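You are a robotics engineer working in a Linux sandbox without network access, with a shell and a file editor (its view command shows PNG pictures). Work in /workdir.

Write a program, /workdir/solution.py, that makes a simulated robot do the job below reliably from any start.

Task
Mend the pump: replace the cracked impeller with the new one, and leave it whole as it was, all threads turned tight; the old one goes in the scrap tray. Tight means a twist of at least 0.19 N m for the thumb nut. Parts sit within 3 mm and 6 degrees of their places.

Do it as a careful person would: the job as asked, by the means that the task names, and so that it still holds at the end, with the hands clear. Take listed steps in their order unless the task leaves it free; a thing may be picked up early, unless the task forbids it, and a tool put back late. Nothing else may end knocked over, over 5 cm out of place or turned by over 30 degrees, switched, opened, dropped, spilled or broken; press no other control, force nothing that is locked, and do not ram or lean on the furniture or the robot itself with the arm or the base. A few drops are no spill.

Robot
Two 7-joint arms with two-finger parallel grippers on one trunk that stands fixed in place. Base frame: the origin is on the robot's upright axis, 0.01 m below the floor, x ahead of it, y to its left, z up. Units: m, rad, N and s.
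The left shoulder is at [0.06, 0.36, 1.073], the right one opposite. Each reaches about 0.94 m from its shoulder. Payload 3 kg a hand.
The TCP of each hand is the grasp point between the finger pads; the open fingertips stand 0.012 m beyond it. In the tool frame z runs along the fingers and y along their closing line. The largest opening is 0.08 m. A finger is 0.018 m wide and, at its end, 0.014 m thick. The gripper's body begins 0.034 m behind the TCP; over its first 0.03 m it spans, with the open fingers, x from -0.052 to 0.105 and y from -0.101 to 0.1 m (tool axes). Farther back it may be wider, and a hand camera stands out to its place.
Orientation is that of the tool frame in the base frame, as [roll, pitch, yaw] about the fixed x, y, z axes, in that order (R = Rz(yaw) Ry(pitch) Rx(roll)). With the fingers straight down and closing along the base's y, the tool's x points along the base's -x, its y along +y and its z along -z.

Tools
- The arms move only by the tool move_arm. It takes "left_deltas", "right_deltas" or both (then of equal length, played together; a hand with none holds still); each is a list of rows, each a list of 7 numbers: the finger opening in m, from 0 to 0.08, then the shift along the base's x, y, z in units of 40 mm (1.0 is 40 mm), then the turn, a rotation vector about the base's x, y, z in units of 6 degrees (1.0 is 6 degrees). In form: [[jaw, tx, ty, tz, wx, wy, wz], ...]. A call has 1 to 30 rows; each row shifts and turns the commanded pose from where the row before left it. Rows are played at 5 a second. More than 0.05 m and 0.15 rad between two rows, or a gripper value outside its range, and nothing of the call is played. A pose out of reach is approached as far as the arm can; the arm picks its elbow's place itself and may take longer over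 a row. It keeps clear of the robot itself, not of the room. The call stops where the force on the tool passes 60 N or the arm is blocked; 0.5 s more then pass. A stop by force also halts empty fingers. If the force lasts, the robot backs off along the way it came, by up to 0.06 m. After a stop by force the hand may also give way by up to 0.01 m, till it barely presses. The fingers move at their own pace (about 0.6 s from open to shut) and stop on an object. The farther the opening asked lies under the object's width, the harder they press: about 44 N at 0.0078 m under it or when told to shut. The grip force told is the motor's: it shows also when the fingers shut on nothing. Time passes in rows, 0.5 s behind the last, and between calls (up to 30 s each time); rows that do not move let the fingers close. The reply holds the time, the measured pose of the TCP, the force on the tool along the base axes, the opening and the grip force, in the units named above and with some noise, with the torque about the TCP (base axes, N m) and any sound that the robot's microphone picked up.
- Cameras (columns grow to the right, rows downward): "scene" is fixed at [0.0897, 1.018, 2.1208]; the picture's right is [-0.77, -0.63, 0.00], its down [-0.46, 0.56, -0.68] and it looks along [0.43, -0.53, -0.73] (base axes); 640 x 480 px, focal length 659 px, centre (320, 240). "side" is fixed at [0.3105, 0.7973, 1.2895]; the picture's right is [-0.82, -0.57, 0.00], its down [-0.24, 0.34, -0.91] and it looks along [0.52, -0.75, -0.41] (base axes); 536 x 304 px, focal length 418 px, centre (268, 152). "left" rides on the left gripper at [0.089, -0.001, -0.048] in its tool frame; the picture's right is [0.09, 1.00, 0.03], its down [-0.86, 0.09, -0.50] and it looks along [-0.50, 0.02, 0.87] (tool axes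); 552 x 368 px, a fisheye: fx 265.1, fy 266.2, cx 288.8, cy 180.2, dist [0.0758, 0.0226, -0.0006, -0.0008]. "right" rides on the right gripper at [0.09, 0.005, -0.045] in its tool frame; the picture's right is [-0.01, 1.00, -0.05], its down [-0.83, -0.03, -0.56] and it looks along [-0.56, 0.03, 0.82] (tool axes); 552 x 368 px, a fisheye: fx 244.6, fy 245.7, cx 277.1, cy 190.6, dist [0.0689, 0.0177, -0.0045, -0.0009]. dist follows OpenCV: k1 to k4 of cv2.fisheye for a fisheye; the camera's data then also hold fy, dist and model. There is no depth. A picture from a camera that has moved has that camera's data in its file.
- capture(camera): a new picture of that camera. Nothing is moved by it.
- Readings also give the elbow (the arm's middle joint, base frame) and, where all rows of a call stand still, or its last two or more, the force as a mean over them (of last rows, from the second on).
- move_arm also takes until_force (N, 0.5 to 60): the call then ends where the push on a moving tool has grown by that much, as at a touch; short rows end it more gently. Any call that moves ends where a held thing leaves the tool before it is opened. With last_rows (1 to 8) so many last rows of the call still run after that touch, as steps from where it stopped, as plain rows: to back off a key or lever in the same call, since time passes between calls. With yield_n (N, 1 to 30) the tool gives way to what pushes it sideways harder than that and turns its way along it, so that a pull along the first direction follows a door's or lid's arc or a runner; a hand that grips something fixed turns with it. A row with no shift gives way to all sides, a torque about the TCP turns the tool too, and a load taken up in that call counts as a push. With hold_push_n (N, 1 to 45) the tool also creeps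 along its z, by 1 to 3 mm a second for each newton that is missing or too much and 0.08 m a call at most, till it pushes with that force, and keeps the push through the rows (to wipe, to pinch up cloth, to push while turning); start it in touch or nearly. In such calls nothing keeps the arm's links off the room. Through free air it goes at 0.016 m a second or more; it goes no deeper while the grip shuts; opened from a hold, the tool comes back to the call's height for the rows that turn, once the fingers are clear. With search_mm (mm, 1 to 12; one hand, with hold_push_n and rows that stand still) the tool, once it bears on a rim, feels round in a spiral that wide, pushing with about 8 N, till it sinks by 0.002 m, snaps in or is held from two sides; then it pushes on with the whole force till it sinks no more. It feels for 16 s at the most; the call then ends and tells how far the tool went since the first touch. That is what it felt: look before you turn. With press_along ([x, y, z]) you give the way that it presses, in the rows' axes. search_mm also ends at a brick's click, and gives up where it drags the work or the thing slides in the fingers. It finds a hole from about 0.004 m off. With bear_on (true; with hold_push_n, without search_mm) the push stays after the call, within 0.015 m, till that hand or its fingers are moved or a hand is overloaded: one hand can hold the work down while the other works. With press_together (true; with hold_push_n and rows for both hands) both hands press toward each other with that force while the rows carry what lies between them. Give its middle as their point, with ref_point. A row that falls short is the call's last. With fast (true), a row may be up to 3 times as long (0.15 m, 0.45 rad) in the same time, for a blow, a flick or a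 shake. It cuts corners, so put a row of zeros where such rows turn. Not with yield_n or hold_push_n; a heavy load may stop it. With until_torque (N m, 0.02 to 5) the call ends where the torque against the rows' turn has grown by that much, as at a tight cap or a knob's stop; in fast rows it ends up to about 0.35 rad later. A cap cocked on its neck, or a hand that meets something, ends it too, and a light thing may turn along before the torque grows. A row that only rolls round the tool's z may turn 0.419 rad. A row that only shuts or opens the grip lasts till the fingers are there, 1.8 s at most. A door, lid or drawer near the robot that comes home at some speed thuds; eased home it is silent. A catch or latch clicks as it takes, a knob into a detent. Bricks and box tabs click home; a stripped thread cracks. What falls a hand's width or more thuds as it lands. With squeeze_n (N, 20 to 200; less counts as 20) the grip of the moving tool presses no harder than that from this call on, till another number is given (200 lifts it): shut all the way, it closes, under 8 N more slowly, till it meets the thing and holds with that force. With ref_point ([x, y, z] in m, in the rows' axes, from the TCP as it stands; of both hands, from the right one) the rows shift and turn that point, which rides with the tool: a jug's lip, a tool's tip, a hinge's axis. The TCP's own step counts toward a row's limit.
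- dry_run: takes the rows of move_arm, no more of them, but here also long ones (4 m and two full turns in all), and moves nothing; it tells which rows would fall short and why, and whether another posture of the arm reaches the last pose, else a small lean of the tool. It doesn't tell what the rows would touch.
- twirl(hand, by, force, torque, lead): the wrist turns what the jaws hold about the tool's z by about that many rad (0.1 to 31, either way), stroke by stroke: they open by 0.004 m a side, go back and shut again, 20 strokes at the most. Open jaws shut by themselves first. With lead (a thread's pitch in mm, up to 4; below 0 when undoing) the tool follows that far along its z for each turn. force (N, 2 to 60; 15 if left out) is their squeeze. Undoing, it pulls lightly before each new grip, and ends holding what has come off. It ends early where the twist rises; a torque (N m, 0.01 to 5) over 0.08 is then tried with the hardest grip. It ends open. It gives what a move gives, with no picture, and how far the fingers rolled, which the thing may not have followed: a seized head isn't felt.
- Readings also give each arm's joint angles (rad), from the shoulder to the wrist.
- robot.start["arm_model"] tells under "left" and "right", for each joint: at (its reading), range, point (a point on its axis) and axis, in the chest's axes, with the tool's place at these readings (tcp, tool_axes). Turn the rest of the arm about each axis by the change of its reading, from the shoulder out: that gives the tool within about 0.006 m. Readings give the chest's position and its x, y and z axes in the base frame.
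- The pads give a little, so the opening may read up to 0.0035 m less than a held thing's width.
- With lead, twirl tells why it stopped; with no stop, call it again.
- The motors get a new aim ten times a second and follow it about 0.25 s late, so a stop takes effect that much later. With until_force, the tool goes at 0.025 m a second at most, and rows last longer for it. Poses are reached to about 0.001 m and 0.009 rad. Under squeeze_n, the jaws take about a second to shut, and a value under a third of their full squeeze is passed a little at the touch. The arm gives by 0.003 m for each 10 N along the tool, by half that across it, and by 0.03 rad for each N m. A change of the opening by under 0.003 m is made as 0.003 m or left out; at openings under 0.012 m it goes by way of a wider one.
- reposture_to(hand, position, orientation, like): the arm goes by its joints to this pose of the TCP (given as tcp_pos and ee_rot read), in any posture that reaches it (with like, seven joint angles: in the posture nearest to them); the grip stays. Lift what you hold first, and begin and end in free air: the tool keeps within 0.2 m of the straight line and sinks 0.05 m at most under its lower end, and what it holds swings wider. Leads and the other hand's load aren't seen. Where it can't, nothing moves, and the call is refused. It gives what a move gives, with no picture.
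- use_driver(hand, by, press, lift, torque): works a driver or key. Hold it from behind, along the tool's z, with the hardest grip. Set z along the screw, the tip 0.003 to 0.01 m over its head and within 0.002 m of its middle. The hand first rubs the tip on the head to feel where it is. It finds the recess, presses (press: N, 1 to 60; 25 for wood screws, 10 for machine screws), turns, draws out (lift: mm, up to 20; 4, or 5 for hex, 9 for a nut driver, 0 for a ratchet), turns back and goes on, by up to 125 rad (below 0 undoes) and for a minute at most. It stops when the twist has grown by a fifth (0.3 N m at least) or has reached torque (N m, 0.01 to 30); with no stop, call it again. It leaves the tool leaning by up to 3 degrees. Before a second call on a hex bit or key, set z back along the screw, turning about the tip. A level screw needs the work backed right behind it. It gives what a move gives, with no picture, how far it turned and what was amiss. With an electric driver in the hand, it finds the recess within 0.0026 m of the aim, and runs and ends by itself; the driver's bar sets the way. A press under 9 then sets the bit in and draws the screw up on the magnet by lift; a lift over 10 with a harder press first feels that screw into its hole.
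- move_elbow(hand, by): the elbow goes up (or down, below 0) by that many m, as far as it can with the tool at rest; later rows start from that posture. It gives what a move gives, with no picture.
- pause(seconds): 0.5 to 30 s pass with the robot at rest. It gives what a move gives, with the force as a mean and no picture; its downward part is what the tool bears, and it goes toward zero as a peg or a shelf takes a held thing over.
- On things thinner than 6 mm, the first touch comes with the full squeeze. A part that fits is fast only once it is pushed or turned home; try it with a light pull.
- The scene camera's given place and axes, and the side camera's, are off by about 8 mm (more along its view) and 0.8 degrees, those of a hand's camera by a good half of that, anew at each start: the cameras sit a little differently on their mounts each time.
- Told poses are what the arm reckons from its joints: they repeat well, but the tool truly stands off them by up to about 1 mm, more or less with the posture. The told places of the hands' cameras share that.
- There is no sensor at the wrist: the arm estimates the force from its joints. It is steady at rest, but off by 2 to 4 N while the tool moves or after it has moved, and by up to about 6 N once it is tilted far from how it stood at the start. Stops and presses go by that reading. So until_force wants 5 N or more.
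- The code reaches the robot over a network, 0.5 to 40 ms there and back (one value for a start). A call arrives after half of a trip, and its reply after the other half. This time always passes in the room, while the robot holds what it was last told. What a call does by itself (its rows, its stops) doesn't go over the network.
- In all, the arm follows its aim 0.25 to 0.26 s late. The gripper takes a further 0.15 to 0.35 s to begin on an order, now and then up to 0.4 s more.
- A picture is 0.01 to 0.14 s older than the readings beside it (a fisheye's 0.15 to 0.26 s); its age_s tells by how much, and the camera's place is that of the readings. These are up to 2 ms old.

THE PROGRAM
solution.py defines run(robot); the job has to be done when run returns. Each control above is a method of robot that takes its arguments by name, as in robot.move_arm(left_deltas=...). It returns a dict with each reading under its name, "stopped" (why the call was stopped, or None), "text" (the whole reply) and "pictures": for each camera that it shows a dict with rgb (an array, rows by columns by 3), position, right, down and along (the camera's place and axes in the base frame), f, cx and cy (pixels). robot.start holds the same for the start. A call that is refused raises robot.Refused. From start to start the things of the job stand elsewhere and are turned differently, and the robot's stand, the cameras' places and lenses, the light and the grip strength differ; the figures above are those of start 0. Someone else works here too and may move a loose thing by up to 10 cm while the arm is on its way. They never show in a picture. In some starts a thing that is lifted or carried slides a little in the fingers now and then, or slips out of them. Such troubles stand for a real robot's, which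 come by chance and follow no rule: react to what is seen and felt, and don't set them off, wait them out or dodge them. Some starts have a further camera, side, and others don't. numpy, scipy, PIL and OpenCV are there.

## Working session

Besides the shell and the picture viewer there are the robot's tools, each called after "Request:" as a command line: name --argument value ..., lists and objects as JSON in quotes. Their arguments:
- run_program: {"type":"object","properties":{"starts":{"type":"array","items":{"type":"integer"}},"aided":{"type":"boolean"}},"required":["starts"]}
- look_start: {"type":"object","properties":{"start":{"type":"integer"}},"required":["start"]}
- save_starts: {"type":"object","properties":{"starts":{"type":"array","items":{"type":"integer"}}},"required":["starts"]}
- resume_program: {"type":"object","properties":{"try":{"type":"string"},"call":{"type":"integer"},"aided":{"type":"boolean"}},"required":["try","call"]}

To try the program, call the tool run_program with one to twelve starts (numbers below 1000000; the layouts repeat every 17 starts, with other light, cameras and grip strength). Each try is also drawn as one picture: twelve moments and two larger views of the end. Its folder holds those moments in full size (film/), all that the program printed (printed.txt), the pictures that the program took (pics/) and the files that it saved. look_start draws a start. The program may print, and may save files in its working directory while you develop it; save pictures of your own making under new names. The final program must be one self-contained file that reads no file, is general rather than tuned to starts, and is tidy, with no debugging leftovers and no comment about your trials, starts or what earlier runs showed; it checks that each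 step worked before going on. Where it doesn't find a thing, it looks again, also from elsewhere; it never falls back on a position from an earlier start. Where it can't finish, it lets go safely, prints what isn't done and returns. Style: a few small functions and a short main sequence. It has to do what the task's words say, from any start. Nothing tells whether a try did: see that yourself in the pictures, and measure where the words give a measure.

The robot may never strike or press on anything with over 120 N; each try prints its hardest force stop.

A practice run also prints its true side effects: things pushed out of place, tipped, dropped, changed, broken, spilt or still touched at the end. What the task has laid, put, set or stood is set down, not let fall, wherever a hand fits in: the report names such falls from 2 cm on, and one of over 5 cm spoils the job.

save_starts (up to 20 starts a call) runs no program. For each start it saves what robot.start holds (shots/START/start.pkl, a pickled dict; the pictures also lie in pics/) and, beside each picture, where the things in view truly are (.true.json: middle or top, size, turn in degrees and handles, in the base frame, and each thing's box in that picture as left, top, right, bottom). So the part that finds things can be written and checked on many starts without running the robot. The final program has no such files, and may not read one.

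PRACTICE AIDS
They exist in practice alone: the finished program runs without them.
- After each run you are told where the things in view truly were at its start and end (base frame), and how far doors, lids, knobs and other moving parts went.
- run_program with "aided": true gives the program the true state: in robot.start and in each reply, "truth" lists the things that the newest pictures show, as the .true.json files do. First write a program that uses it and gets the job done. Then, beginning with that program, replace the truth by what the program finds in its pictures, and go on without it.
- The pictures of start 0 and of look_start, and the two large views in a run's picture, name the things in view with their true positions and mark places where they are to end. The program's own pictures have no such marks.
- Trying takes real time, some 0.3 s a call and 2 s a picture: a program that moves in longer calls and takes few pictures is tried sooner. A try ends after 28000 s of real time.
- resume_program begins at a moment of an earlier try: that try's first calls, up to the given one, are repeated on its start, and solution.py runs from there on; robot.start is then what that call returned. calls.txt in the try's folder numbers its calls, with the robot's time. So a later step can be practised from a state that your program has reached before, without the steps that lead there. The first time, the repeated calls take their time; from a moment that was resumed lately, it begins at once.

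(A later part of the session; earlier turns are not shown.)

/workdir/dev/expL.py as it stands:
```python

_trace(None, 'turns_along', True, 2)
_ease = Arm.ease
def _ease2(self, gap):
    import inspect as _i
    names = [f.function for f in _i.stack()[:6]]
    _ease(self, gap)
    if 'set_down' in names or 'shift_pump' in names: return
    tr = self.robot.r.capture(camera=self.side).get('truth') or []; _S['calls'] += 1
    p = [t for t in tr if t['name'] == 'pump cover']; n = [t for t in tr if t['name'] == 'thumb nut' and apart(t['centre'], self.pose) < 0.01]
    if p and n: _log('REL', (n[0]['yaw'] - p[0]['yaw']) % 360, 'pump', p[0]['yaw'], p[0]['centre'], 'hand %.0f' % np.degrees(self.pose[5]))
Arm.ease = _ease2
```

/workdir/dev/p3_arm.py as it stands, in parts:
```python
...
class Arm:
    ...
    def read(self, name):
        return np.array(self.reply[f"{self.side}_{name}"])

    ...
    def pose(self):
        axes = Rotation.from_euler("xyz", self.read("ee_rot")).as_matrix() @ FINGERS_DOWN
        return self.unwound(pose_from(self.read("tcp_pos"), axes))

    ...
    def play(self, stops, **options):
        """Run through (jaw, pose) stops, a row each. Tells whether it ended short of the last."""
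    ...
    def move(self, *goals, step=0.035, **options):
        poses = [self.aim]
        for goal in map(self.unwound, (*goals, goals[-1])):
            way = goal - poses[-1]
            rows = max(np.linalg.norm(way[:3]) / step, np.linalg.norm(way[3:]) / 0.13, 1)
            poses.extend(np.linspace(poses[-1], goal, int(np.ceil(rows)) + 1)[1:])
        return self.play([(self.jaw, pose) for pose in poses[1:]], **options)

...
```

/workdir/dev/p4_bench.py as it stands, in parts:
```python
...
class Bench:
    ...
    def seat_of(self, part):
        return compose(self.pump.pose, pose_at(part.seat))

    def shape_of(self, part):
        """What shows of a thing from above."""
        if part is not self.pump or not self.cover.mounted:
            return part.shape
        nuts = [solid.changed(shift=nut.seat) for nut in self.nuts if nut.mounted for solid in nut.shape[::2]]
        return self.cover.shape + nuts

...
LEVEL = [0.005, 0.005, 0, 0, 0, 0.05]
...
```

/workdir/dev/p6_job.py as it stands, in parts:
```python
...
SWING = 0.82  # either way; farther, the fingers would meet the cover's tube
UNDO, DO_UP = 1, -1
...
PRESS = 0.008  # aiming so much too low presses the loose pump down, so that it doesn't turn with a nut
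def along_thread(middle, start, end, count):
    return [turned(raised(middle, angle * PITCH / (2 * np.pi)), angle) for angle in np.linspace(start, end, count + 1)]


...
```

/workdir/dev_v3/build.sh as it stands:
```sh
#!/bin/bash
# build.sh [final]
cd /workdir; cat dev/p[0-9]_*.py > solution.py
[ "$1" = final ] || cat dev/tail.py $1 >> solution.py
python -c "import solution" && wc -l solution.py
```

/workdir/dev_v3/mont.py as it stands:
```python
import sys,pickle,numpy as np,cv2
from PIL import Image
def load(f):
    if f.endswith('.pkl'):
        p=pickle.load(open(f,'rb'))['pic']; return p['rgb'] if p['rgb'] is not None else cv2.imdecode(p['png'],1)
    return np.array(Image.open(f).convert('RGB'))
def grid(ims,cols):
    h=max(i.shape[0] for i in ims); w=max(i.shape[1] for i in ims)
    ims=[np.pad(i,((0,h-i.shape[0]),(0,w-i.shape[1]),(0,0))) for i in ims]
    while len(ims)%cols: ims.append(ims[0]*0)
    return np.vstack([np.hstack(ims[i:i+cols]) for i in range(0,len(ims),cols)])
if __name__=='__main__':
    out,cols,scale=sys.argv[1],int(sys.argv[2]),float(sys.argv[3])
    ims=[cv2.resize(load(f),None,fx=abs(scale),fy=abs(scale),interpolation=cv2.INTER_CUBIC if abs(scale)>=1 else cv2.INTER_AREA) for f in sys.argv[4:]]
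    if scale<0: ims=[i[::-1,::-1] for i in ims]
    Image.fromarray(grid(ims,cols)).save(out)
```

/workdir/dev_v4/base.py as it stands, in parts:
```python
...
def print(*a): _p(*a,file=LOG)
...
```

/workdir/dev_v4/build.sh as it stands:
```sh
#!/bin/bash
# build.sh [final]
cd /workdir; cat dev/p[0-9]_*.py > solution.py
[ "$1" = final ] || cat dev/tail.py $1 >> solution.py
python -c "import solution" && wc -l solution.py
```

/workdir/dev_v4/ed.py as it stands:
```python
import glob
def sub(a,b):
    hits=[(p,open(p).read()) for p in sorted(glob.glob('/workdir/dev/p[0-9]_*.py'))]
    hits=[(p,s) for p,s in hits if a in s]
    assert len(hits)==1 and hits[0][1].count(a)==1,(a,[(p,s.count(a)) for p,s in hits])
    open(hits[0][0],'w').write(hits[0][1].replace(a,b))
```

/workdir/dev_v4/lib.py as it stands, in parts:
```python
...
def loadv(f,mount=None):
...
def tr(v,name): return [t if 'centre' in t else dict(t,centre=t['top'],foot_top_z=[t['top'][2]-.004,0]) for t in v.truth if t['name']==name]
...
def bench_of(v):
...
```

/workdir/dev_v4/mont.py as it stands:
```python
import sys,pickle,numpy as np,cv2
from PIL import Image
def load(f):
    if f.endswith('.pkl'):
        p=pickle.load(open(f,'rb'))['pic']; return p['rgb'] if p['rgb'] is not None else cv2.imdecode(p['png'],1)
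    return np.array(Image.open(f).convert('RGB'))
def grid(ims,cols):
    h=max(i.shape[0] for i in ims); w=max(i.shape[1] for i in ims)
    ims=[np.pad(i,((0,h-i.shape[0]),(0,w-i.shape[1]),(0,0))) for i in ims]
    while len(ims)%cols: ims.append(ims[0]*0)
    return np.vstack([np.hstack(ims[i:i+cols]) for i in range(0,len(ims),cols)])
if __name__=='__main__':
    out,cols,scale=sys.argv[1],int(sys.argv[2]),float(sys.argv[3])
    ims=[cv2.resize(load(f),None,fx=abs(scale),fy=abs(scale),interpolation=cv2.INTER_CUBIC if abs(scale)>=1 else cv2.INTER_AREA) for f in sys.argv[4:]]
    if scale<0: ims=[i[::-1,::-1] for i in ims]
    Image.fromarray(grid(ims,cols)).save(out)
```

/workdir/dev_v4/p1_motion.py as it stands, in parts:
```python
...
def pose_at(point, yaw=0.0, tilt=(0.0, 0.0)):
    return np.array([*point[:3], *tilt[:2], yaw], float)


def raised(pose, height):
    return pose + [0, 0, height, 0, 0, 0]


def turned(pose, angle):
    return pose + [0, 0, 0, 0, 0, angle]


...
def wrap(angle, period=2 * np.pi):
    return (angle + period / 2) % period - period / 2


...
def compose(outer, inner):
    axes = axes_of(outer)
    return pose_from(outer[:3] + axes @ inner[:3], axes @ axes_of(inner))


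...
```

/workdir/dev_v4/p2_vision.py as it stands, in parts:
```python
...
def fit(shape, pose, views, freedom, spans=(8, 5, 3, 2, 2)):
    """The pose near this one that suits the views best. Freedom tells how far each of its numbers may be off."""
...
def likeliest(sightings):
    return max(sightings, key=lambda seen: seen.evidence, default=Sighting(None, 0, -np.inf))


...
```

```bash
cd /workdir; ls runs | tail -13; python dev/tz3.py 031; for d in runs/031_start*; do echo "== $d"; grep -c turns_along $d/log.txt; grep "turns_along.*True" $d/log.txt; grep "TROUBLE" $d/log.txt; grep " REL " $d/log.txt | awk '{printf "%s(%s) ", $4, $6} END{print ""}'; done
```

```text
030_start1006
031_start0
031_start10
031_start1006
031_start101
031_start1012
031_start1014
031_start1016
031_start109
031_start116
031_start12
031_start20
031_start5
031_start0 idle 0.06 free 0.03 Fz 14 0.11 0.14 0.12 0.19 0.04 0.10 0.19 0.08 0.04 0.14 0.08 0.40 | last [0.   0.1  0.2  0.23 0.44 0.51]
031_start0 idle 0.04 free 0.01 Fz 13 0.12 0.11 0.11 0.14 0.02 0.10 0.10 0.09 0.07 0.11 -0.00 0.05 0.44 | last [-0.01  0.09  0.16  0.41  0.5   0.41]
031_start10 idle 0.11 free -0.06 Fz 13 0.02 0.03 0.04 0.05 -0.03 0.05 0.43 | last [0.34 0.33 0.46 0.5 ]
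031_start10 idle 0.05 free 0.03 Fz 13 0.11 0.07 0.12 0.09 0.04 0.14 0.43 | last [0.39 0.42 0.5 ]
031_start1006 idle -0.00 free -0.03 Fz 12 0.05 0.03 0.12 0.01 0.00 0.00 0.49 | last [0.04 0.15 0.25 0.36 0.42 0.69]
031_start1006 idle -0.08 free 0.01 Fz 12 0.10 0.04 0.13 0.05 0.05 0.15 0.50 | last [0.06 0.28 0.17 0.45 0.48 0.57]
031_start101 idle 0.02 free 0.05 Fz 11 0.10 0.04 0.07 0.07 0.11 0.13 0.16 0.09 0.12 0.38 0.36 0.38 | last [0.14 0.16 0.33 0.37 0.41 0.05]
031_start101 idle 0.04 free 0.01 Fz 10 0.13 0.09 0.07 0.10 0.06 0.07 0.03 0.01 0.05 0.40 | last [0.02 0.17 0.31 0.31 0.33 0.55]
031_start1012 idle 0.07 free -0.00 Fz 12 0.06 0.06 0.04 0.44 | last [0.21 0.28 0.02 0.37 0.38 0.55]
031_start1012 idle 0.09 free 0.01 Fz 14 0.03 0.05 0.06 0.48 | last [0.06 0.1  0.11 0.44 0.37 0.61]
031_start1014 idle 0.03 free 0.00 Fz 12 0.02 0.04 0.07 0.12 0.07 0.26 0.39 | last [ 0.15 -0.01  0.24  0.46  0.4   0.3 ]
031_start1014 idle 0.03 free 0.05 Fz 11 0.07 0.03 0.10 0.07 0.08 0.18 0.29 0.33 0.31 | last [0.36 0.28 0.02 0.14 0.27 0.2 ]
031_start1016 idle 0.14 free -0.02 Fz 13 0.03 0.03 0.03 0.03 0.44 | last [0.11 0.22 0.31 0.39 0.39 0.55]
031_start1016 idle 0.10 free -0.02 Fz 13 0.01 0.01 0.02 0.03 0.43 | last [0.09 0.14 0.1  0.34 0.47 0.47]
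031_start109 idle -0.09 free 0.01 Fz 11 0.11 0.08 0.07 0.08 0.09 0.07 0.13 0.41 | last [0.26 0.46 0.5 ]
031_start109 idle -0.07 free -0.02 Fz 12 0.08 0.06 0.02 0.04 0.14 0.14 0.04 0.39 | last [0.22 0.15 0.04 0.38 0.52 0.28]
031_start116 idle 0.04 free 0.02 Fz 10 0.08 0.10 0.10 0.07 0.08 0.10 0.13 0.08 0.43 | last [0.28 0.23 0.26 0.03 0.64 0.61]
031_start116 idle 0.05 free 0.05 Fz 11 0.09 0.12 0.08 0.08 0.11 0.17 0.06 0.12 0.36 0.30 0.39 | last [0.14 0.44 0.5  0.24]
031_start12 idle -0.03 free 0.03 Fz 12 0.05 0.09 0.08 0.08 0.04 0.05 0.02 0.04 0.09 0.02 0.05 0.11 0.33 0.35 0.31 | last [0.41 0.28 0.16 0.02 0.5  0.32]
031_start12 idle -0.04 free -0.01 Fz 11 0.05 0.01 0.05 0.07 0.07 0.05 0.01 0.02 0.05 0.03 0.02 0.04 0.34 0.30 0.33 | last [0.18 0.38 0.27 0.03 0.07 0.47]
031_start20 idle -0.02 free -0.04 Fz 13 0.05 0.05 -0.01 -0.01 0.01 0.01 0.47 | last [-0.12 -0.09  0.25  0.35  0.4   0.65]
031_start20 idle -0.08 free -0.01 Fz 14 0.06 0.05 0.04 0.03 0.04 0.01 0.41 | last [0.   0.27 0.35 0.28 0.46 0.48]
031_start5 idle 0.00 free -0.11 Fz 12 0.06 0.07 -0.04 -0.05 0.05 0.03 0.42 | last [ 0.11 -0.06  0.21  0.37  0.33  0.58]
031_start5 idle -0.00 free -0.01 Fz 12 -0.04 0.09 0.12 0.09 0.06 0.09 0.39 | last [0.37 0.39 0.39]
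free mean -0.0010281681459566084 0.03575228807609963
== runs/031_start0
4
47.0(-104.0) 47.0(-104.0) 326.0(-103.0) 235.0(-103.0) 143.0(-103.0) 51.0(-103.0) 318.0(-103.0) 225.0(-103.0) 130.0(-103.0) 33.0(-103.0) 298.0(-103.0) 206.0(-103.0) 116.0(-103.0) 52.0(-103.0) 14.0(-103.0) 279.0(-103.0) 181.0(-103.0) 87.0(-103.0) 356.0(-103.0) 266.0(-104.0) 177.0(-104.0) 88.0(-104.0) 358.0(-104.0) 268.0(-104.0) 178.0(-104.0) 88.0(-104.0) 47.0(-104.0) 
== runs/031_start10
3
47.0(-60.0) 47.0(-60.0) 66.0(-61.0) 332.0(-61.0) 238.0(-61.0) 144.0(-61.0) 50.0(-61.0) 316.0(-60.0) 296.0(-60.0) 68.0(-61.0) 333.0(-61.0) 239.0(-61.0) 146.0(-61.0) 53.0(-61.0) 320.0(-62.0) 300.0(-62.0) 
== runs/031_start1006
4
46.0(-129.0) 46.0(-129.0) 348.0(-131.0) 253.0(-130.0) 158.0(-130.0) 64.0(-130.0) 330.0(-130.0) 237.0(-130.0) 192.0(-131.0) 341.0(-131.0) 246.0(-131.0) 152.0(-131.0) 58.0(-131.0) 324.0(-131.0) 230.0(-131.0) 189.0(-131.0) 
== runs/031_start101
35
47.0(-98.0) 47.0(-98.0) 0.0(-98.0) 267.0(-98.0) 175.0(-98.0) 86.0(-98.0) 356.0(-98.0) 266.0(-98.0) 177.0(-98.0) 87.0(-98.0) 357.0(-98.0) 325.0(-98.0) 323.0(-98.0) 320.0(-97.0) 358.0(-98.0) 268.0(-98.0) 176.0(-98.0) 87.0(-98.0) 355.0(-98.0) 265.0(-98.0) 177.0(-98.0) 88.0(-98.0) 358.0(-98.0) 317.0(-98.0) 
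== runs/031_start1012
6
47.0(-73.0) 47.0(-73.0) 56.0(-73.0) 323.0(-73.0) 229.0(-73.0) 151.0(-73.0) 73.0(-73.0) 339.0(-74.0) 245.0(-74.0) 159.0(-74.0) 
== runs/031_start1014
36
47.0(-98.0) 47.0(-99.0) 68.0(-98.0) 329.0(-98.0) 236.0(-98.0) 146.0(-98.0) 56.0(-98.0) 331.0(-98.0) 325.0(-98.0) 60.0(-98.0) 328.0(-98.0) 237.0(-98.0) 148.0(-98.0) 57.0(-98.0) 331.0(-99.0) 317.0(-99.0) 314.0(-99.0) 312.0(-99.0) 
== runs/031_start1016
5
47.0(-100.0) 47.0(-100.0) 67.0(-100.0) 331.0(-100.0) 237.0(-100.0) 145.0(-100.0) 87.0(-100.0) 61.0(-100.0) 327.0(-100.0) 235.0(-100.0) 141.0(-100.0) 89.0(-100.0) 
== runs/031_start109
5
33.0(-101.0) 47.0(-100.0) 72.0(-101.0) 334.0(-100.0) 239.0(-100.0) 147.0(-100.0) 57.0(-100.0) 327.0(-100.0) 238.0(-100.0) 224.0(-100.0) 198.0(-100.0) 106.0(-100.0) 13.0(-100.0) 276.0(-100.0) 178.0(-100.0) 87.0(-100.0) 357.0(-100.0) 311.0(-101.0) 
== runs/031_start116
26
47.0(-107.0) 47.0(-107.0) 94.0(-107.0) 359.0(-107.0) 267.0(-107.0) 178.0(-107.0) 88.0(-107.0) 358.0(-107.0) 267.0(-107.0) 177.0(-107.0) 146.0(-107.0) 113.0(-108.0) 26.0(-108.0) 297.0(-108.0) 207.0(-108.0) 118.0(-108.0) 28.0(-108.0) 298.0(-108.0) 208.0(-108.0) 145.0(-108.0) 142.0(-108.0) 141.0(-108.0) 
== runs/031_start12
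55
47.0(-59.0) 47.0(-59.0) 10.0(-60.0) 268.0(-60.0) 178.0(-60.0) 87.0(-60.0) 357.0(-60.0) 266.0(-60.0) 176.0(-60.0) 86.0(-60.0) 356.0(-60.0) 267.0(-60.0) 177.0(-60.0) 88.0(-60.0) 75.0(-61.0) 72.0(-61.0) 70.0(-61.0) 58.0(-61.0) 328.0(-61.0) 238.0(-61.0) 148.0(-61.0) 58.0(-61.0) 327.0(-61.0) 236.0(-61.0) 146.0(-61.0) 56.0(-61.0) 327.0(-61.0) 237.0(-61.0) 146.0(-60.0) 69.0(-61.0) 66.0(-61.0) 64.0(-61.0) 
== runs/031_start20
4
47.0(-129.0) 48.0(-130.0) 350.0(-130.0) 256.0(-130.0) 162.0(-130.0) 68.0(-130.0) 333.0(-130.0) 239.0(-130.0) 194.0(-130.0) 340.0(-130.0) 246.0(-130.0) 152.0(-130.0) 58.0(-130.0) 324.0(-130.0) 231.0(-130.0) 187.0(-130.0) 
== runs/031_start5
2
 124  319.6      !! TROUBLE the cover slipped out of the fingers
47.0(-113.0) 47.0(-114.0) 93.0(-114.0) 359.0(-114.0) 266.0(-114.0) 175.0(-114.0) 82.0(-114.0) 348.0(-114.0) 294.0(-114.0) 72.0(-114.0) 337.0(-114.0) 242.0(-114.0) 147.0(-114.0) 55.0(-114.0) 328.0(-114.0) 313.0(-114.0) 
```

```bash
cd /workdir/dev && cat lib.py | head -40; grep -n "screw_tight\|insert left\|turns_along\|fit (v" ../runs/031_start1006/log.txt | sed -n '/insert left/,/turns_along/p' | cut -c1-170 | head -30
```

```text
import sys,pickle,glob,re,os
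sys.path.insert(0,'/workdir/dev')
for _f in sorted(glob.glob('/workdir/dev/p[0-9]_*.py')): exec(compile(open(_f).read(),_f,'exec'))
from mont import grid
from PIL import Image
np.set_printoptions(precision=4,suppress=True,linewidth=170)
def loadv(f,mount=None):
    d=pickle.load(open(f,'rb'))
    if d['pic']['rgb'] is None: d['pic']['rgb']=cv2.imdecode(d['pic']['png'],1)
    pose=d['pose'] if 'pose' in d else pose_from(d['pos'],d['R']@FINGERS_DOWN)
    if pose.shape==(3,3):
        l=[l for l in open(os.path.dirname(f)+'/log.txt')]; n=int(f[-7:-4]); i=next(i for i,x in enumerate(l) if re.search(r'v%d\b'%n,x))
        pose=pose_from(np.array(re.search(r'\[(.*?)\] F',next(x for x in l[i::-1] if '] F' in x))[1].split(),float)/1e3,pose)
    d['hand']=pose
    v=View(d['pic'],pose,float(d.get('width',0.08)),d.get('mount',np.zeros(6)) if mount is None else mount); v.truth=d.get('truth'); v.side=d.get('side'); v.d=d
    return v
def tr(v,name): return [t if 'centre' in t else dict(t,centre=t['top'],foot_top_z=[t['top'][2]-.004,0]) for t in v.truth if t['name']==name]
def tpose(t): return pose_at([*t['centre'][:2],t['foot_top_z'][0]],np.radians(t['yaw']))
def draw(v,sets,s=3,size=None,centre=None):
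    im=cv2.resize(v.picture['rgb'],None,fx=s,fy=s,interpolation=cv2.INTER_CUBIC)
    for px,col in sets:
        for p in px: cv2.circle(im,tuple(int(round(q)) for q in (p+0.5)*s-0.5),1 if s>1.5 else 0,col,-1)
    if size:
        c=((centre if centre is not None else sets[0][0].mean(0))*s).astype(int); w=int(size*s/2)
        im=np.pad(im,((w,w),(w,w),(0,0))); c=np.clip(c,0,np.array(im.shape[1::-1])-2*w); im=im[c[1]:c[1]+2*w,c[0]:c[0]+2*w]
    return im[::-1,::-1]
def save(ims,cols,f='v/a.png'): Image.fromarray(grid(ims,cols)).save(f)

import types,os
def bench_of(v):
    st=v.d['state']; start=pickle.load(open(sorted(glob.glob('/workdir/shots/*/start.pkl'))[0],'rb'))
    b=Bench(types.SimpleNamespace(start=start)); b.resize(st['scale']); b.board,b.board_half=st['board'],st['half']
    for p,(n,pose,m) in zip((b.pump,b.tray,*b.pump_parts),st['parts']):
        p.pose=pose; p.mounted=bool(m) if isinstance(m,(bool,np.bool_)) else m is not None
    b.tray.shape=[block(*2*np.array(st.get('tray',[.045,.062])),0,.022)]
    b.arms.sort(key=lambda a:a.side!=st.get('first',v.side))
    return b

def show(v,shape,pose,s=2,size=None):
    m=Match(v,shape,pose,3); good=m.weight*np.exp(-(m.offset/1.2)**4)>.5
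444: 236  532.5   insert left nut
449: 238  537.1     fit (v46) [803.1 156.3 930.7 | 0.0 -0.0 -130.6] d [-0.2 -0.4 0.2] L 0.85
450: 238  537.1     fit (v46) [803.3 156.6 930.9 | 0.3 0.0 -130.5] d [0.0 -0.1 0.4] L 0.86
451: 238  537.1    fit (v46) [769.6 115.8 897.2 | 0.0 0.0 -130.4] d [0.2 0.7 0.0] L 0.93
452: 238  537.1    fit (v46) [804.9 156.7 903.4 | 0.0 0.0 -130.4] d [0.3 -0.2 0.0] L 0.00
459: 243  544.7   screw_tight left nut [804.5 156.3 921.4 | 0.0 0.0 -130.4]
604: 384  716.0     fit (v47) [770.9 117.2 897.2 | 0.0 0.0 -131.9] d [1.3 1.4 0.0] L 0.69
605: 384  716.0     fit (v47) [770.5 117.5 897.2 | 0.0 0.0 -132.8] d [3.6 -0.8 0.0] L 0.70
606: 384  716.0     fit (v47) [765.9 121.8 897.2 | 0.0 0.0 -139.1] d [1.6 0.7 0.0] L 0.34
607: 384  716.0     fit (v47) [764.7 123.7 897.2 | 0.0 0.0 -142.1] d [2.9 -0.2 0.0] L 0.38
608: 384  716.0     fit (v47) [761.3 127.6 897.2 | 0.0 0.0 -146.9] d [1.6 0.6 0.0] L 0.20
609: 384  716.0     fit (v47) [759.7 131.3 897.2 | 0.0 0.0 -151.6] d [2.0 1.0 0.0] L 0.32
610: 384  716.0     fit (v47) [758.4 134.2 897.2 | 0.0 0.0 -155.1] d [2.4 0.6 0.0] L 0.29
611: 384  716.0     fit (v47) [756.7 137.8 897.2 | 0.0 0.0 -159.3] d [2.3 0.8 0.0] L 0.27
612: 384  716.0    turns_along left nut -> False
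```

```bash
cd /workdir/dev && cat > t30.py <<'EOF'
from lib import *
def measure(b,nut,view):
    pump,seat=b.pump,b.seat_of(nut)
    swung=[compose(turned(seat,DO_UP*a),pose_at(-nut.seat)) for a in np.arange(0,0.5,0.07)]
    seen=likeliest(fit(b.shape_of(pump),p,[view],LEVEL) for p in swung)
    return np.degrees(DO_UP*wrap(seen.pose[5]-pump.pose[5])),seen.likeness
v=loadv('/workdir/runs/031_start1006/v047.pkl'); b=bench_of(v)
for n in range(19,31):
    w=loadv(f'/workdir/runs/030_start1006/v{n:03d}.pkl',v.mount)
    print(n,'true',(-130-tr(w,'drain pump')[0]['yaw'])%360,'seen %.1f L %.2f'%measure(b,b.nuts[0],w))
for d in sorted(glob.glob('/workdir/runs/031_start*')):
    L=open(d+'/log.txt').read().split('\n'); out=[]
    for i,l in enumerate(L):
        if 'turns_along' in l:
            n=int(re.findall(r'\(v(\d+)\)',' '.join(L[i-9:i]))[-1]); v=loadv(f'{d}/v{n:03d}.pkl'); b=bench_of(v)
            nut=b.nuts['right nut' in l]; out.append(measure(b,nut,v))
    out=np.array(out); print(d[-9:],len(out),'angle %.1f..%.1f'%(out[:,0].min(),out[:,0].max()),'L %.2f..%.2f'%(out[:,1].min(),out[:,1].max()))
EOF
python t30.py
```

```text
19 true 0.0 seen 1.1 L 0.84
20 true 0.0 seen 1.0 L 0.86
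21 true 0.0 seen 0.2 L 0.82
22 true 2.0 seen 1.5 L 0.86
23 true 8.0 seen 7.9 L 0.85
24 true 15.0 seen 14.6 L 0.86
25 true 22.0 seen 21.4 L 0.88
26 true 29.0 seen 28.2 L 0.87
27 true 35.0 seen 30.4 L 0.46
28 true 41.0 seen 3.1 L 0.09
29 true 47.0 seen 8.7 L 0.10
30 true 53.0 seen 3.0 L 0.10
31_start0 4 angle -0.7..1.3 L 0.64..0.82
1_start10 3 angle -0.4..2.9 L 0.67..0.84
start1006 4 angle 0.5..2.4 L 0.69..0.77
_start101 35 angle -0.6..1.1 L 0.60..0.92
start1012 6 angle 0.1..1.7 L 0.61..0.87
start1014 36 angle -1.0..2.7 L 0.55..0.77
start1016 5 angle -0.5..1.2 L 0.73..0.85
_start109 5 angle 0.6..1.4 L 0.75..0.83
_start116 26 angle 0.5..1.6 L 0.74..0.87
1_start12 55 angle -0.2..1.4 L 0.54..0.87
1_start20 4 angle -0.4..1.4 L 0.53..0.81
31_start5 2 angle 0.4..1.0 L 0.77..0.79
```

```bash
cd /workdir/dev && python - <<'EOF'
from ed import sub
sub("DO_UP * wrap(seen.pose[5] - pump.pose[5]) < 0.1:","DO_UP * wrap(seen.pose[5] - pump.pose[5]) < 0.14:")
EOF
cd /workdir; python dev/mkres.py 031_start1006:47:mount.0,mount.1,scrap.old,put_back.pump && dev/build.sh dev/expR.py
```

```text
1528 solution.py
```

Request:
resume_program --try "027_start1006" --call 395 --aided true

```text
start 1006: the program ran to its end; ended at 1282 s after 248 calls; force stops 0; side effects: none; picture: runs/032_start1006/film.png
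truly, at the start (base frame, m): drain pump middle [0.794, 0.102, 0.865], turned -129.0 degrees; new impeller middle [0.634, 0.001, 0.83], turned -56.0 degrees; pump cover middle [0.79, 0.105, 0.917], turned -129.0 degrees; thumb nut middle [0.824, 0.147, 0.911], turned -129.0 degrees; thumb nut middle [0.756, 0.063, 0.911], turned -129.0 degrees; scrap tray top [0.822, -0.082, 0.817], turned -69.0 degrees; scrap tray middle [0.822, -0.082, 0.826], turned -69.0 degrees; blue work board middle [0.784, 0.138, 0.809], turned -93.0 degrees
truly, at the end (base frame, m): drain pump middle [0.844, 0.127, 0.865], turned -22.0 degrees; new impeller middle [0.842, 0.122, 0.894], turned 42.0 degrees; pump cover middle [0.841, 0.121, 0.917], turned -22.0 degrees; thumb nut middle [0.711, 0.067, 0.824], turned -167.0 degrees; thumb nut middle [0.596, 0.033, 0.812], turned 97.0 degrees; cracked impeller middle [0.818, -0.102, 0.836], turned -130.0 degrees; scrap tray top [0.822, -0.082, 0.817], turned -69.0 degrees; blue work board middle [0.785, 0.138, 0.809], turned -93.0 degrees; scrap tray middle [0.822, -0.082, 0.826], turned -69.0 degrees; drain pump leaflet middle [1.11, 0.126, 0.937], turned -90.0 degrees
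mount.0 False
mount.1 False
scrap.old True
put_back.pump True
```

```bash
cd /workdir && grep -v "fit (" runs/032_start1006/log.txt | cut -c1-190 | head -190
```

```text
   1    0.0    TRUE drain pump [778. 204. 865.] foot 0.813 yaw 99.0 tilt 0
   1    0.0    TRUE pump cover [782. 206. 917.] foot 0.897 yaw 100.0 tilt 0
   1    0.0    TRUE thumb nut [792. 152. 911.] foot 0.903 yaw -84.0 tilt 0
   1    0.0    TRUE thumb nut [617.  84. 812.] foot 0.804 yaw 92.0 tilt 0
   1    0.0    TRUE cracked impeller [ 818. -102.  836.] foot 0.817 yaw -130.0 tilt 0
   1    0.0    TRUE scrap tray [822. -82. 817.] foot 0 yaw -69.0 tilt None
   1    0.0    TRUE scrap tray [822. -82. 826.] foot 0.813 yaw -69.0 tilt 0
   1    0.0  mount left nut
   1    0.0   inspect left nut
   1    0.0    locate (left) pump
   2  732.6       . l 6 [769.8 115.6 981.8] F [-0.1 -1.   0.8] Tz -0.01 w 79.9 0.1 
   3  732.6     sight_pump (v1)  ([782.3 205.1 897.2 | 0.0 0.0 96.6] 0.4701 47.98) cpu 3
   4  738.2       . l 12 [783.0 204.6 981.5] F [0.6 0.7 0.7] Tz -0.06 w 79.9 0.0 
   5  738.2       TRUE new impeller [783. 204. 894.] foot 0.875 yaw 163.0 tilt 0
   5  738.2     sight_pump (v2)  ([782.4 205.5 897.2 | 0.0 0.0 99.9] 0.7658 128.6) cpu 3
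   6  742.9      . l 7 [791.6 152.3 981.4] F [-0.4  0.4 -0.1] Tz 0.02 w 79.9 0.1 
   7  742.9   take_off left nut
   8  745.5      . l 6 [792.2 151.5 953.2] F [-0.4 -0.7  1.1] Tz 0.13 w 35.4 0.0 
   8  745.5    close_on left left nut [791.8 151.8 922.9 | 0.0 0.0 279.9]
   9  746.4       . l 2 until_f=18 [792.2 151.4 953.3] F [-0.3 -0.6  0.9] Tz 0.14 w 35.4 0.1 
  10  750.4        . l 17 until_f=6 [792.3 151.5 922.8] F [-1.5  0.2  1. ] Tz 0.08 w 35.4 0.2 
  10  750.4     lower left -> -9.261e-05
  11  751.3       . l 2 until_f=18 [792.3 151.5 922.9] F [-1.4  0.1  0.9] Tz 0.08 w 35.4 0.1 
  12  752.4       . l 1 squeeze=200 [792.0 151.3 922.9] F [-3.2 -0.5  1.2] Tz 0.11 w 25.5 49.4 
  12  752.4    unscrew left left nut [791.8 151.8 922.9 | 0.0 0.0 -80.1]
  13  754.7       . l 9 [793.3 150.0 922.4] F [ 1.5 -1.2 10.1] Tz -0.31 w 24.8 49.2 
  14  755.7       . l 2 [792.5 150.3 922.3] F [ 3.3 -2.8  0.8] Tz -0.37 w 24.8 49.3 
  15  757.1       . l 1 squeeze=200 [792.0 151.6 922.4] F [-0.9  0.5  1. ] Tz -0.15 w 34.0 0.1 
  16  758.0       . l 2 [792.2 151.8 923.3] F [-1.3 -0.1  0.8] Tz -0.15 w 34.0 0.1 
  17  767.4       . l 30 squeeze=200 [791.9 152.4 923.5] F [0.3 0.6 1.2] Tz -0.34 w 24.8 49.1 
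  18  768.5        . l 3 [791.5 152.1 923.5] F [ 1.6  1.8 -5.8] Tz -0.17 w 24.8 49.2 
  18  768.5     comes_free left -> False
  19  769.4       . l 2 [791.5 151.9 923.5] F [ 1.  -0.6 -0.3] Tz -0.06 w 24.8 48.8 
  20  778.7       . l 30 squeeze=200 [789.9 151.5 922.8] F [-3.2  2.  -0.7] Tz 0.06 w 24.8 48.9 
  21  779.8        . l 3 [790.6 151.5 922.7] F [-2.5  0.9 -5.1] Tz 0.01 w 24.8 49.2 
  21  779.8     comes_free left -> False
  22  780.7       . l 2 [790.7 151.5 922.7] F [-3.2  2.7 -0.5] Tz 0.01 w 24.8 48.7 
  23  790.9       . l 30 squeeze=200 [790.2 150.5 923.6] F [-4.9  0.6  0.4] Tz 0.02 w 24.8 48.8 
  24  792.0        . l 3 [790.2 150.5 923.6] F [-3.8  0.3 -4.3] Tz 0.02 w 24.8 49.3 
  24  792.0     comes_free left -> False
  25  792.9       . l 2 [790.2 150.5 923.6] F [-4.7  2.2  0.5] Tz -0.01 w 24.8 48.6 
  26  802.8       . l 30 squeeze=200 [790.0 149.1 924.4] F [-5.3  0.8  3.2] Tz -0.1 w 24.8 49.0 
  27  804.2        . l 4 [790.0 149.1 924.4] F [-2.7 -1.2 -3.4] Tz -0.1 w 24.8 48.9 
  27  804.2     comes_free left -> False
  28  805.1       . l 2 [790.7 149.1 924.3] F [-5.9  2.9  3.2] Tz -0.15 w 24.8 48.9 
  29  815.3       . l 30 squeeze=200 [789.6 148.0 924.5] F [-5.   0.6  2.5] Tz -0.01 w 24.8 49.1 
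  30  816.6        . l 4 [790.5 147.9 924.7] F [-3.  -0.6 -3.7] Tz -0.07 w 24.8 49.2 
  30  816.6     comes_free left -> False
  31  817.5       . l 2 [790.6 147.9 924.7] F [-5.   1.7  2.9] Tz -0.08 w 24.8 49.1 
  32  827.5       . l 30 squeeze=200 [790.3 147.2 924.0] F [-6.9  2.3  2.9] Tz -0.03 w 24.8 49.0 
  33  828.6        . l 3 [790.4 147.2 924.0] F [-4.1  0.4 -4.1] Tz -0.04 w 24.8 49.0 
  33  828.6     comes_free left -> False
  34  829.6       . l 2 [790.4 147.2 924.0] F [-5.1  2.4  1.9] Tz -0.05 w 24.8 48.9 
  35  839.9       . l 30 squeeze=200 [790.3 146.8 923.7] F [-6.9  2.4  1.9] Tz 0.0 w 25.2 49.3 
  36  841.0        . l 3 [790.6 146.9 923.8] F [-6.7  1.6 -2.2] Tz -0.06 w 25.2 49.1 
  36  841.0     comes_free left -> False
  37  842.0       . l 2 [790.8 146.9 923.8] F [-6.   2.1  0.9] Tz -0.04 w 25.2 49.2 
  38  851.8       . l 30 squeeze=200 [790.4 145.8 923.5] F [-5.7  1.4  2. ] Tz -0.28 w 25.5 48.7 
  39  852.9        . l 3 [790.6 145.8 923.5] F [-5.1  0.6 -3.4] Tz -0.27 w 25.5 49.1 
  39  852.9     comes_free left -> False
  40  853.9       . l 2 [790.9 145.9 923.5] F [-5.   1.4  1.8] Tz -0.32 w 25.5 49.2 
  41  863.9       . l 30 squeeze=200 [789.4 144.8 924.1] F [-7.8  2.   4.9] Tz -0.06 w 25.2 48.4 
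  42  865.3        . l 4 [789.5 144.9 924.5] F [-6.2  0.7  0.2] Tz -0.07 w 25.2 48.7 
  42  865.3     comes_free left -> False
  43  866.2       . l 2 [789.5 144.7 924.1] F [-7.6  3.9  5.2] Tz -0.05 w 25.2 49.1 
  44  875.5       . l 30 squeeze=200 [789.6 143.6 924.7] F [-5.6  0.6  4.8] Tz -0.05 w 25.2 48.9 
  45  876.8        . l 4 [790.0 143.3 927.3] F [-3.4 -0.4 -0.2] Tz -0.11 w 25.2 48.7 
  46  877.9        . l 3 until_f=8 [790.0 143.7 929.4] F [-2.3  1.3 -1.1] Tz -0.13 w 25.2 48.9 
  46  877.9     comes_free left -> True
  47  879.2      . l 4 [791.7 144.9 945.2] F [-1.3  1.   0.5] Tz -0.03 w 25.2 48.7 
  47  879.2   check_hold left
  48  879.2      TRUE drain pump [844. 127. 865.] foot 0.813 yaw -22.0 tilt 0
  48  879.2      TRUE pump cover [842. 121. 917.] foot 0.897 yaw -22.0 tilt 0
  48  879.2      TRUE thumb nut [794. 143. 937.] foot 0.929 yaw 103.0 tilt 0
  48  879.2   insert left nut
  48  879.2    carry left [791.4 154.5 946.7 | -0.2 -0.0 -80.1]
  49  882.4       . l 12 [791.5 153.9 947.0] F [-1.   0.2 -0.6] Tz -0.01 w 24.8 49.2 
  49  882.4    check_hold left
  50  882.4       TRUE thumb nut [792. 151. 936.] foot 0.927 yaw 55.0 tilt 0
  50  882.4    !! TROUBLE the pump isn't where it was
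  50  882.4  free_hands 
  50  882.4   set_down left ([706.0 73.5 814.2 | 0.0 0.0 99.9] [686.0 103.5 814.2 | 0.0 0.0 99.9] [706.0 43.5 814.2 | 0.0 0.0 99.9] [626.0 163.5 804.2 | 0.0 0.0 99.9])
  50  882.4    best_landing left left nut -> (0.4141 [704.3 71.3 835.5 | 0.0 0.3 54.9])
  50  882.4    carry left [704.3 71.3 860.5 | 0.0 0.3 54.9]
  51  888.4       . l 25 [704.4 70.9 861.1] F [0.4 0.3 0.5] Tz 0.04 w 24.8 48.9 
  51  888.4    check_hold left
  52  888.4       TRUE thumb nut [706.  74. 850.] foot 0.841 yaw -170.0 tilt 0
  52  888.4       TRUE thumb nut [617.  84. 812.] foot 0.804 yaw 92.0 tilt 0
  53  892.7       . l 28 until_f=6 [704.5 71.3 833.0] F [ 1.8  1.4 -0.8] Tz 0.02 w 24.8 49.2 stopped in row 18 (left hand): the force on the tool changed by as much as was asked; the command
  53  892.7    lower left -> -0.0005179
  54  894.2      . l 1 squeeze=200 [704.5 71.3 832.9] F [ 1.5  1.4 -0.9] Tz 0.0 w 29.9 0.2 
  55  895.3      . l 1 squeeze=200 [704.5 71.3 833.0] F [ 1.5  1.3 -0.7] Tz 0.01 w 37.1 0.0 
  56  896.8      . l 5 [704.3 71.1 863.0] F [-0.7  0.1 -0.4] Tz -0.04 w 37.1 0.0 
  57  899.1     . l 9 [704.6 71.0 971.7] F [ 0.1 -0.2  1.3] Tz -0.15 w 37.1 0.1 
  58  900.9     . r 6 [420.0 -479.7 1162.8] F [-1.1  2.   1.5] Tz -0.1 w 79.9 0.1 
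  58  900.9  mount left nut
  58  900.9   inspect left nut
  58  900.9    locate (left) pump
  59  904.6       . l 14 [782.0 205.0 981.5] F [-0.8  0.  -0.2] Tz -0.27 w 79.9 0.0 
  60  904.6       TRUE thumb nut [706.  74. 822.] foot 0.813 yaw -170.0 tilt 0
  60  904.6     sight_pump (v7)  ([841.1 120.6 897.2 | 0.0 0.0 157.9] 0.8279 79.19) cpu 1
  61  908.9       . l 13 [811.1 129.5 1018.0] F [-0.3  0.8  0.7] Tz 0.02 w 79.9 0.2 
  62  908.9       TRUE new impeller [842. 122. 894.] foot 0.875 yaw 42.0 tilt 0
  62  908.9     sight_pump (v8)  ([842.0 120.9 897.2 | 0.0 0.0 158.2] 0.835 117.2) cpu 1
  62  908.9    locate (left right) left nut
  63  913.3       . l 14 [706.1 73.4 981.8] F [ 0.6 -0.2  0.4] Tz 0.0 w 79.9 0.2 
  64  913.3   best_grasp left left nut -> [706.7 73.4 828.2 | 0.0 0.0 24.9]
  64  913.3   pick_up left left nut
  64  913.3    best_grasp left left nut -> [706.7 73.4 828.2 | 0.0 0.0 24.9]
  65  917.2      . l 14 [706.3 73.0 897.9] F [-1.   1.   0.3] Tz 0.14 w 42.8 0.0 
  66  919.5      . l 6 until_f=18 [706.5 73.1 858.2] F [0.3 0.7 1.3] Tz 0.08 w 42.8 0.1 
  67  919.5    close_on left left nut [706.3 73.8 829.2 | 0.0 0.0 24.9]
  68  920.6       . l 2 until_f=18 [706.7 72.9 859.1] F [1.  0.8 0.7] Tz -0.01 w 42.8 0.1 
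  69  924.5        . l 17 until_f=6 [706.5 73.4 829.2] F [0.3 0.8 0.3] Tz 0.05 w 42.8 0.1 
  69  924.5     lower left -> 3.242e-05
  70  925.5       . l 2 until_f=18 [706.5 73.4 829.1] F [0.3 0.8 0.1] Tz 0.04 w 42.8 0.1 
  71  927.1       . l 1 squeeze=200 [706.6 73.4 829.2] F [0.8 0.7 0.2] Tz 0.05 w 25.2 49.2 
  72  928.6      . l 6 [706.3 73.5 853.9] F [-0.5  0.2  0.4] Tz -0.16 w 0.0 37.7 stopped in row 6 (left hand): the held thing left the tool; the commanded pose is now the measured one
  72  928.6    !! TROUBLE the left nut slipped out of the fingers
  72  928.6  free_hands 
  73  929.7     . l 1 squeeze=200 [706.4 73.5 854.0] F [-0.6 -0.2  0.4] Tz -0.17 w 8.2 0.0 
  74  930.6     . l 2 [706.2 73.8 874.1] F [-1.1 -0.2  0.9] Tz -0.08 w 8.2 0.1 
  75  932.8     . l 8 [706.1 73.7 971.4] F [-1.1  0.6  1.1] Tz 0.03 w 8.2 0.0 
  76  934.5     . r 6 [420.0 -479.7 1162.8] F [ 0.2  1.3 -1.1] Tz -0.09 w 79.9 0.1 
  76  934.5  mount left nut
  76  934.5   inspect left nut
  76  934.5    locate (left) pump
  77  938.0       . l 11 [810.7 130.5 1019.7] F [-1.2  0.9  0.8] Tz 0.05 w 79.6 0.0 
  78  938.0       TRUE thumb nut [711.  67. 824.] foot 0.806 yaw -167.0 tilt 43
  78  938.0     sight_pump (v11)  ([841.9 120.5 897.2 | 0.0 0.0 158.2] 0.797 111.3) cpu 1
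  78  938.0    locate (left right) left nut
  79  941.5       . l 9 [706.1 73.7 981.7] F [1.  1.6 0.2] Tz 0.17 w 79.6 0.0 
  81  944.7       . l 13 [706.4 73.9 981.5] F [-0.6  0.6 -0.5] Tz -0.06 w 79.6 0.0 
  82  944.7     sight_part left nut (v12 v13) ([616.6 82.6 803.5 | -4.4 1.8 1.1] 0.896 87.02) cpu 2
  83  949.9       . l 13 [616.9 82.5 981.2] F [1.6 0.1 0.8] Tz -0.11 w 79.6 0.0 
  85  953.7       . l 16 [616.3 82.0 982.1] F [0.5 0.3 0.7] Tz -0.07 w 79.6 0.1 
  86  953.7     sight_part left nut (v14 v15) ([616.7 84.0 804.7 | 1.3 0.0 -3.5] 0.9152 89.83) cpu 2
  86  953.7   best_grasp left left nut -> [616.7 84.0 818.7 | 0.0 0.0 -33.5]
  86  953.7   pick_up left left nut
  86  953.7    best_grasp left left nut -> [616.7 84.0 818.7 | 0.0 0.0 -33.5]
  87  960.2      . l 17 [616.8 83.5 889.0] F [ 0.3 -0.4  1. ] Tz 0.01 w 42.5 0.1 
  88  962.5      . l 6 until_f=18 [616.8 83.7 848.5] F [-0.5  0.   1.3] Tz 0.03 w 42.5 0.1 
  89  962.5    close_on left left nut [616.7 83.7 818.9 | 0.0 0.0 -33.5]
  90  963.6       . l 2 until_f=18 [616.9 83.7 848.7] F [-0.5 -0.3  1.4] Tz 0.01 w 42.5 0.0 
  91  967.5        . l 17 until_f=6 [616.6 83.5 819.0] F [ 0.1 -0.7  0.2] Tz 0.08 w 42.5 0.1 
  91  967.5     lower left -> 0.0001173
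  92  968.5       . l 2 until_f=18 [616.6 83.5 819.0] F [ 0.5 -0.7  0.4] Tz 0.1 w 42.5 0.1 
  93  970.1       . l 1 squeeze=200 [616.6 83.5 818.9] F [ 0.4 -0.7  0.1] Tz 0.08 w 25.5 49.1 
  94  971.8      . l 6 [616.3 83.8 844.1] F [ 0.5  0.4 -1.1] Tz -0.07 w 25.5 48.9 
  94  971.8   check_hold left
  95  971.8      TRUE thumb nut [617.  84. 837.] foot 0.829 yaw 92.0 tilt 0
  95  971.8   insert left nut
  95  971.8    carry left [892.4 100.1 945.6 | -0.9 -0.3 -21.8]
  96  976.6       . l 20 [823.5 121.5 954.8] F [-3.7  0.2 14.5] Tz 0.09 w 25.2 48.8 
  96  976.6    check_hold left
  97  976.6       TRUE thumb nut [824. 121. 945.] foot 0.936 yaw 104.0 tilt 1
  98  977.6      . l 9 until_f=18 [829.0 120.7 954.6] F [-2.3  1.9 15.7] Tz 0.07 w 25.2 49.6 left hand out of reach, approached as far as the arm can: row 1 (row 1: the arm is stretched; sho
  98  977.6    !! TROUBLE the left arm doesn't reach its goal
  98  977.6  free_hands 
  98  977.6   set_down left ([626.0 43.5 804.2 | 0.0 0.0 158.2] [596.0 33.5 804.2 | 0.0 0.0 158.2] [686.0 83.5 814.2 | 0.0 0.0 158.2] [616.0 13.5 804.2 | 0.0 0.0 158.2])
  98  977.6    best_landing left left nut -> (0.1229 [595.9 33.7 824.2 | -1.3 -0.3 -35.7])
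  98  977.6    carry left [595.9 33.7 849.2 | -1.3 -0.3 -35.7]
  99  981.9       . l 18 [595.9 32.5 839.8] F [-0.6  0.4 -0.9] Tz -0.04 w 25.2 49.2 
  99  981.9    check_hold left
 100  981.9       TRUE thumb nut [596.  32. 830.] foot 0.822 yaw 90.0 tilt 0
 101  985.0       . l 28 until_f=6 [595.4 32.6 822.0] F [-0.6 -0.6  2.5] Tz 0.04 w 25.2 48.8 stopped in row 11 (left hand): the force on the tool changed by as much as was asked; the command
 101  985.0    lower left -> -8.981e-05
 102  986.3      . l 1 squeeze=200 [595.9 33.2 821.9] F [-1.5 -0.3  2.2] Tz 0.05 w 30.3 0.1 
 103  987.5      . l 1 squeeze=200 [595.9 33.2 822.0] F [-1.5 -0.3  2. ] Tz 0.03 w 37.4 0.0 
 104  989.0      . l 5 [596.0 33.5 852.1] F [-1.   1.   1.1] Tz -0.09 w 37.4 0.1 
 105  991.3     . l 9 [595.6 33.2 971.5] F [0.1 0.9 0.8] Tz -0.07 w 37.4 0.1 
 106  993.0     . r 6 [420.0 -479.7 1162.8] F [ 0.5  3.3 -0.9] Tz -0.15 w 79.9 0.1 
 106  993.0  mount left nut
 106  993.0   inspect left nut
 106  993.0    locate (left) pump
 107  996.6       . l 12 [811.7 130.7 1020.8] F [-0.6  0.9  1.3] Tz 0.03 w 79.9 0.1 
 108  996.6       TRUE thumb nut [711.  67. 824.] foot 0.806 yaw -167.0 tilt 43
 108  996.6       TRUE thumb nut [596.  33. 812.] foot 0.804 yaw 90.0 tilt 0
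 108  996.6     sight_pump (v20)  ([840.8 120.8 897.2 | 0.0 0.0 158.2] 0.814 115.1) cpu 1
 108  996.6    locate (left right) left nut
 109 1000.8       . l 12 [596.2 32.5 981.9] F [-0.7 -1.6  0.8] Tz -0.08 w 79.9 0.0 
 110 1000.8   best_grasp left left nut -> [596.7 32.3 818.2 | 0.0 0.0 -37.0]
 110 1000.8   pick_up left left nut
 110 1000.8    best_grasp left left nut -> [596.7 32.3 818.2 | 0.0 0.0 -37.0]
 111 1003.7      . l 8 [596.7 32.4 887.7] F [ 1.2  1.3 -0.4] Tz -0.1 w 42.2 0.0 
 112 1006.0      . l 6 until_f=18 [596.8 32.8 847.9] F [-1.3  0.3  1. ] Tz 0.14 w 42.2 0.1 
 113 1006.0    close_on left left nut [596.4 32.5 819.2 | 0.0 0.0 -37.0]
 114 1007.1       . l 2 until_f=18 [597.0 32.8 849.4] F [-1.1  0.3  1.3] Tz 0.1 w 42.2 0.0 
 115 1011.0        . l 17 until_f=6 [596.8 32.9 819.2] F [0.4 0.8 1.2] Tz 0.09 w 42.2 0.1 
 115 1011.0     lower left -> -2.217e-05
```

```bash
cd /workdir/dev && python - <<'EOF'
from ed import sub
sub('''    arm.move(raised(middle, -PRESS), turned(raised(middle, -PRESS), SWING))
''','''    """Loosen the nut with a pressed jerk and spin it off. Returns how it sits in the hand."""
    arm.move(raised(middle, -PRESS))
    arm.play([(0.0, pose) for pose in along_thread(arm.aim, 0, UNDO * SWING, 2)])
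''')
EOF
cd /workdir; dev/build.sh "dev/expL.py dev/expR.py"
```

```text
1542 solution.py
```

Request:
resume_program --try "027_start1006" --call 395 --aided true

```text
start 1006: the program ran to its end; ended at 1349 s after 417 calls; force stops 0; side effects: none; picture: runs/033_start1006/film.png
truly, at the start (base frame, m): drain pump middle [0.794, 0.102, 0.865], turned -129.0 degrees; new impeller middle [0.634, 0.001, 0.83], turned -56.0 degrees; pump cover middle [0.79, 0.105, 0.917], turned -129.0 degrees; thumb nut middle [0.824, 0.147, 0.911], turned -129.0 degrees; thumb nut middle [0.756, 0.063, 0.911], turned -129.0 degrees; scrap tray top [0.822, -0.082, 0.817], turned -69.0 degrees; scrap tray middle [0.822, -0.082, 0.826], turned -69.0 degrees; blue work board middle [0.784, 0.138, 0.809], turned -93.0 degrees
truly, at the end (base frame, m): drain pump middle [0.781, 0.204, 0.865], turned 97.0 degrees; new impeller middle [0.786, 0.205, 0.894], turned 160.0 degrees; pump cover middle [0.785, 0.206, 0.917], turned 97.0 degrees; thumb nut middle [0.793, 0.151, 0.911], turned 85.0 degrees; thumb nut middle [0.78, 0.258, 0.911], turned 109.0 degrees; cracked impeller middle [0.819, -0.102, 0.836], turned -130.0 degrees; scrap tray top [0.823, -0.083, 0.817], turned -69.0 degrees; blue work board middle [0.786, 0.138, 0.809], turned -93.0 degrees; scrap tray middle [0.823, -0.083, 0.826], turned -69.0 degrees; drain pump leaflet middle [1.11, 0.126, 0.937], turned -90.0 degrees; orange t-shirt middle [0.915, 0.601, 0.84], its own corners (two of the hem, then the upper outer ends) [[0.916, 0.521, 0.809], [0.911, 0.594, 0.809], [1.015, 0.646, 0.809], [0.836, 0.549, 0.809]], the middle of its top edge [0.941, 0.684, 0.813], 21% lying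 open; wash basin middle [0.924, 0.597, 0.833], turned -2.0 degrees
The left nut is tight at 0.27 N m.
mount.0 True
The right nut is tight at 0.52 N m.
mount.1 True
scrap.old True
put_back.pump True
```

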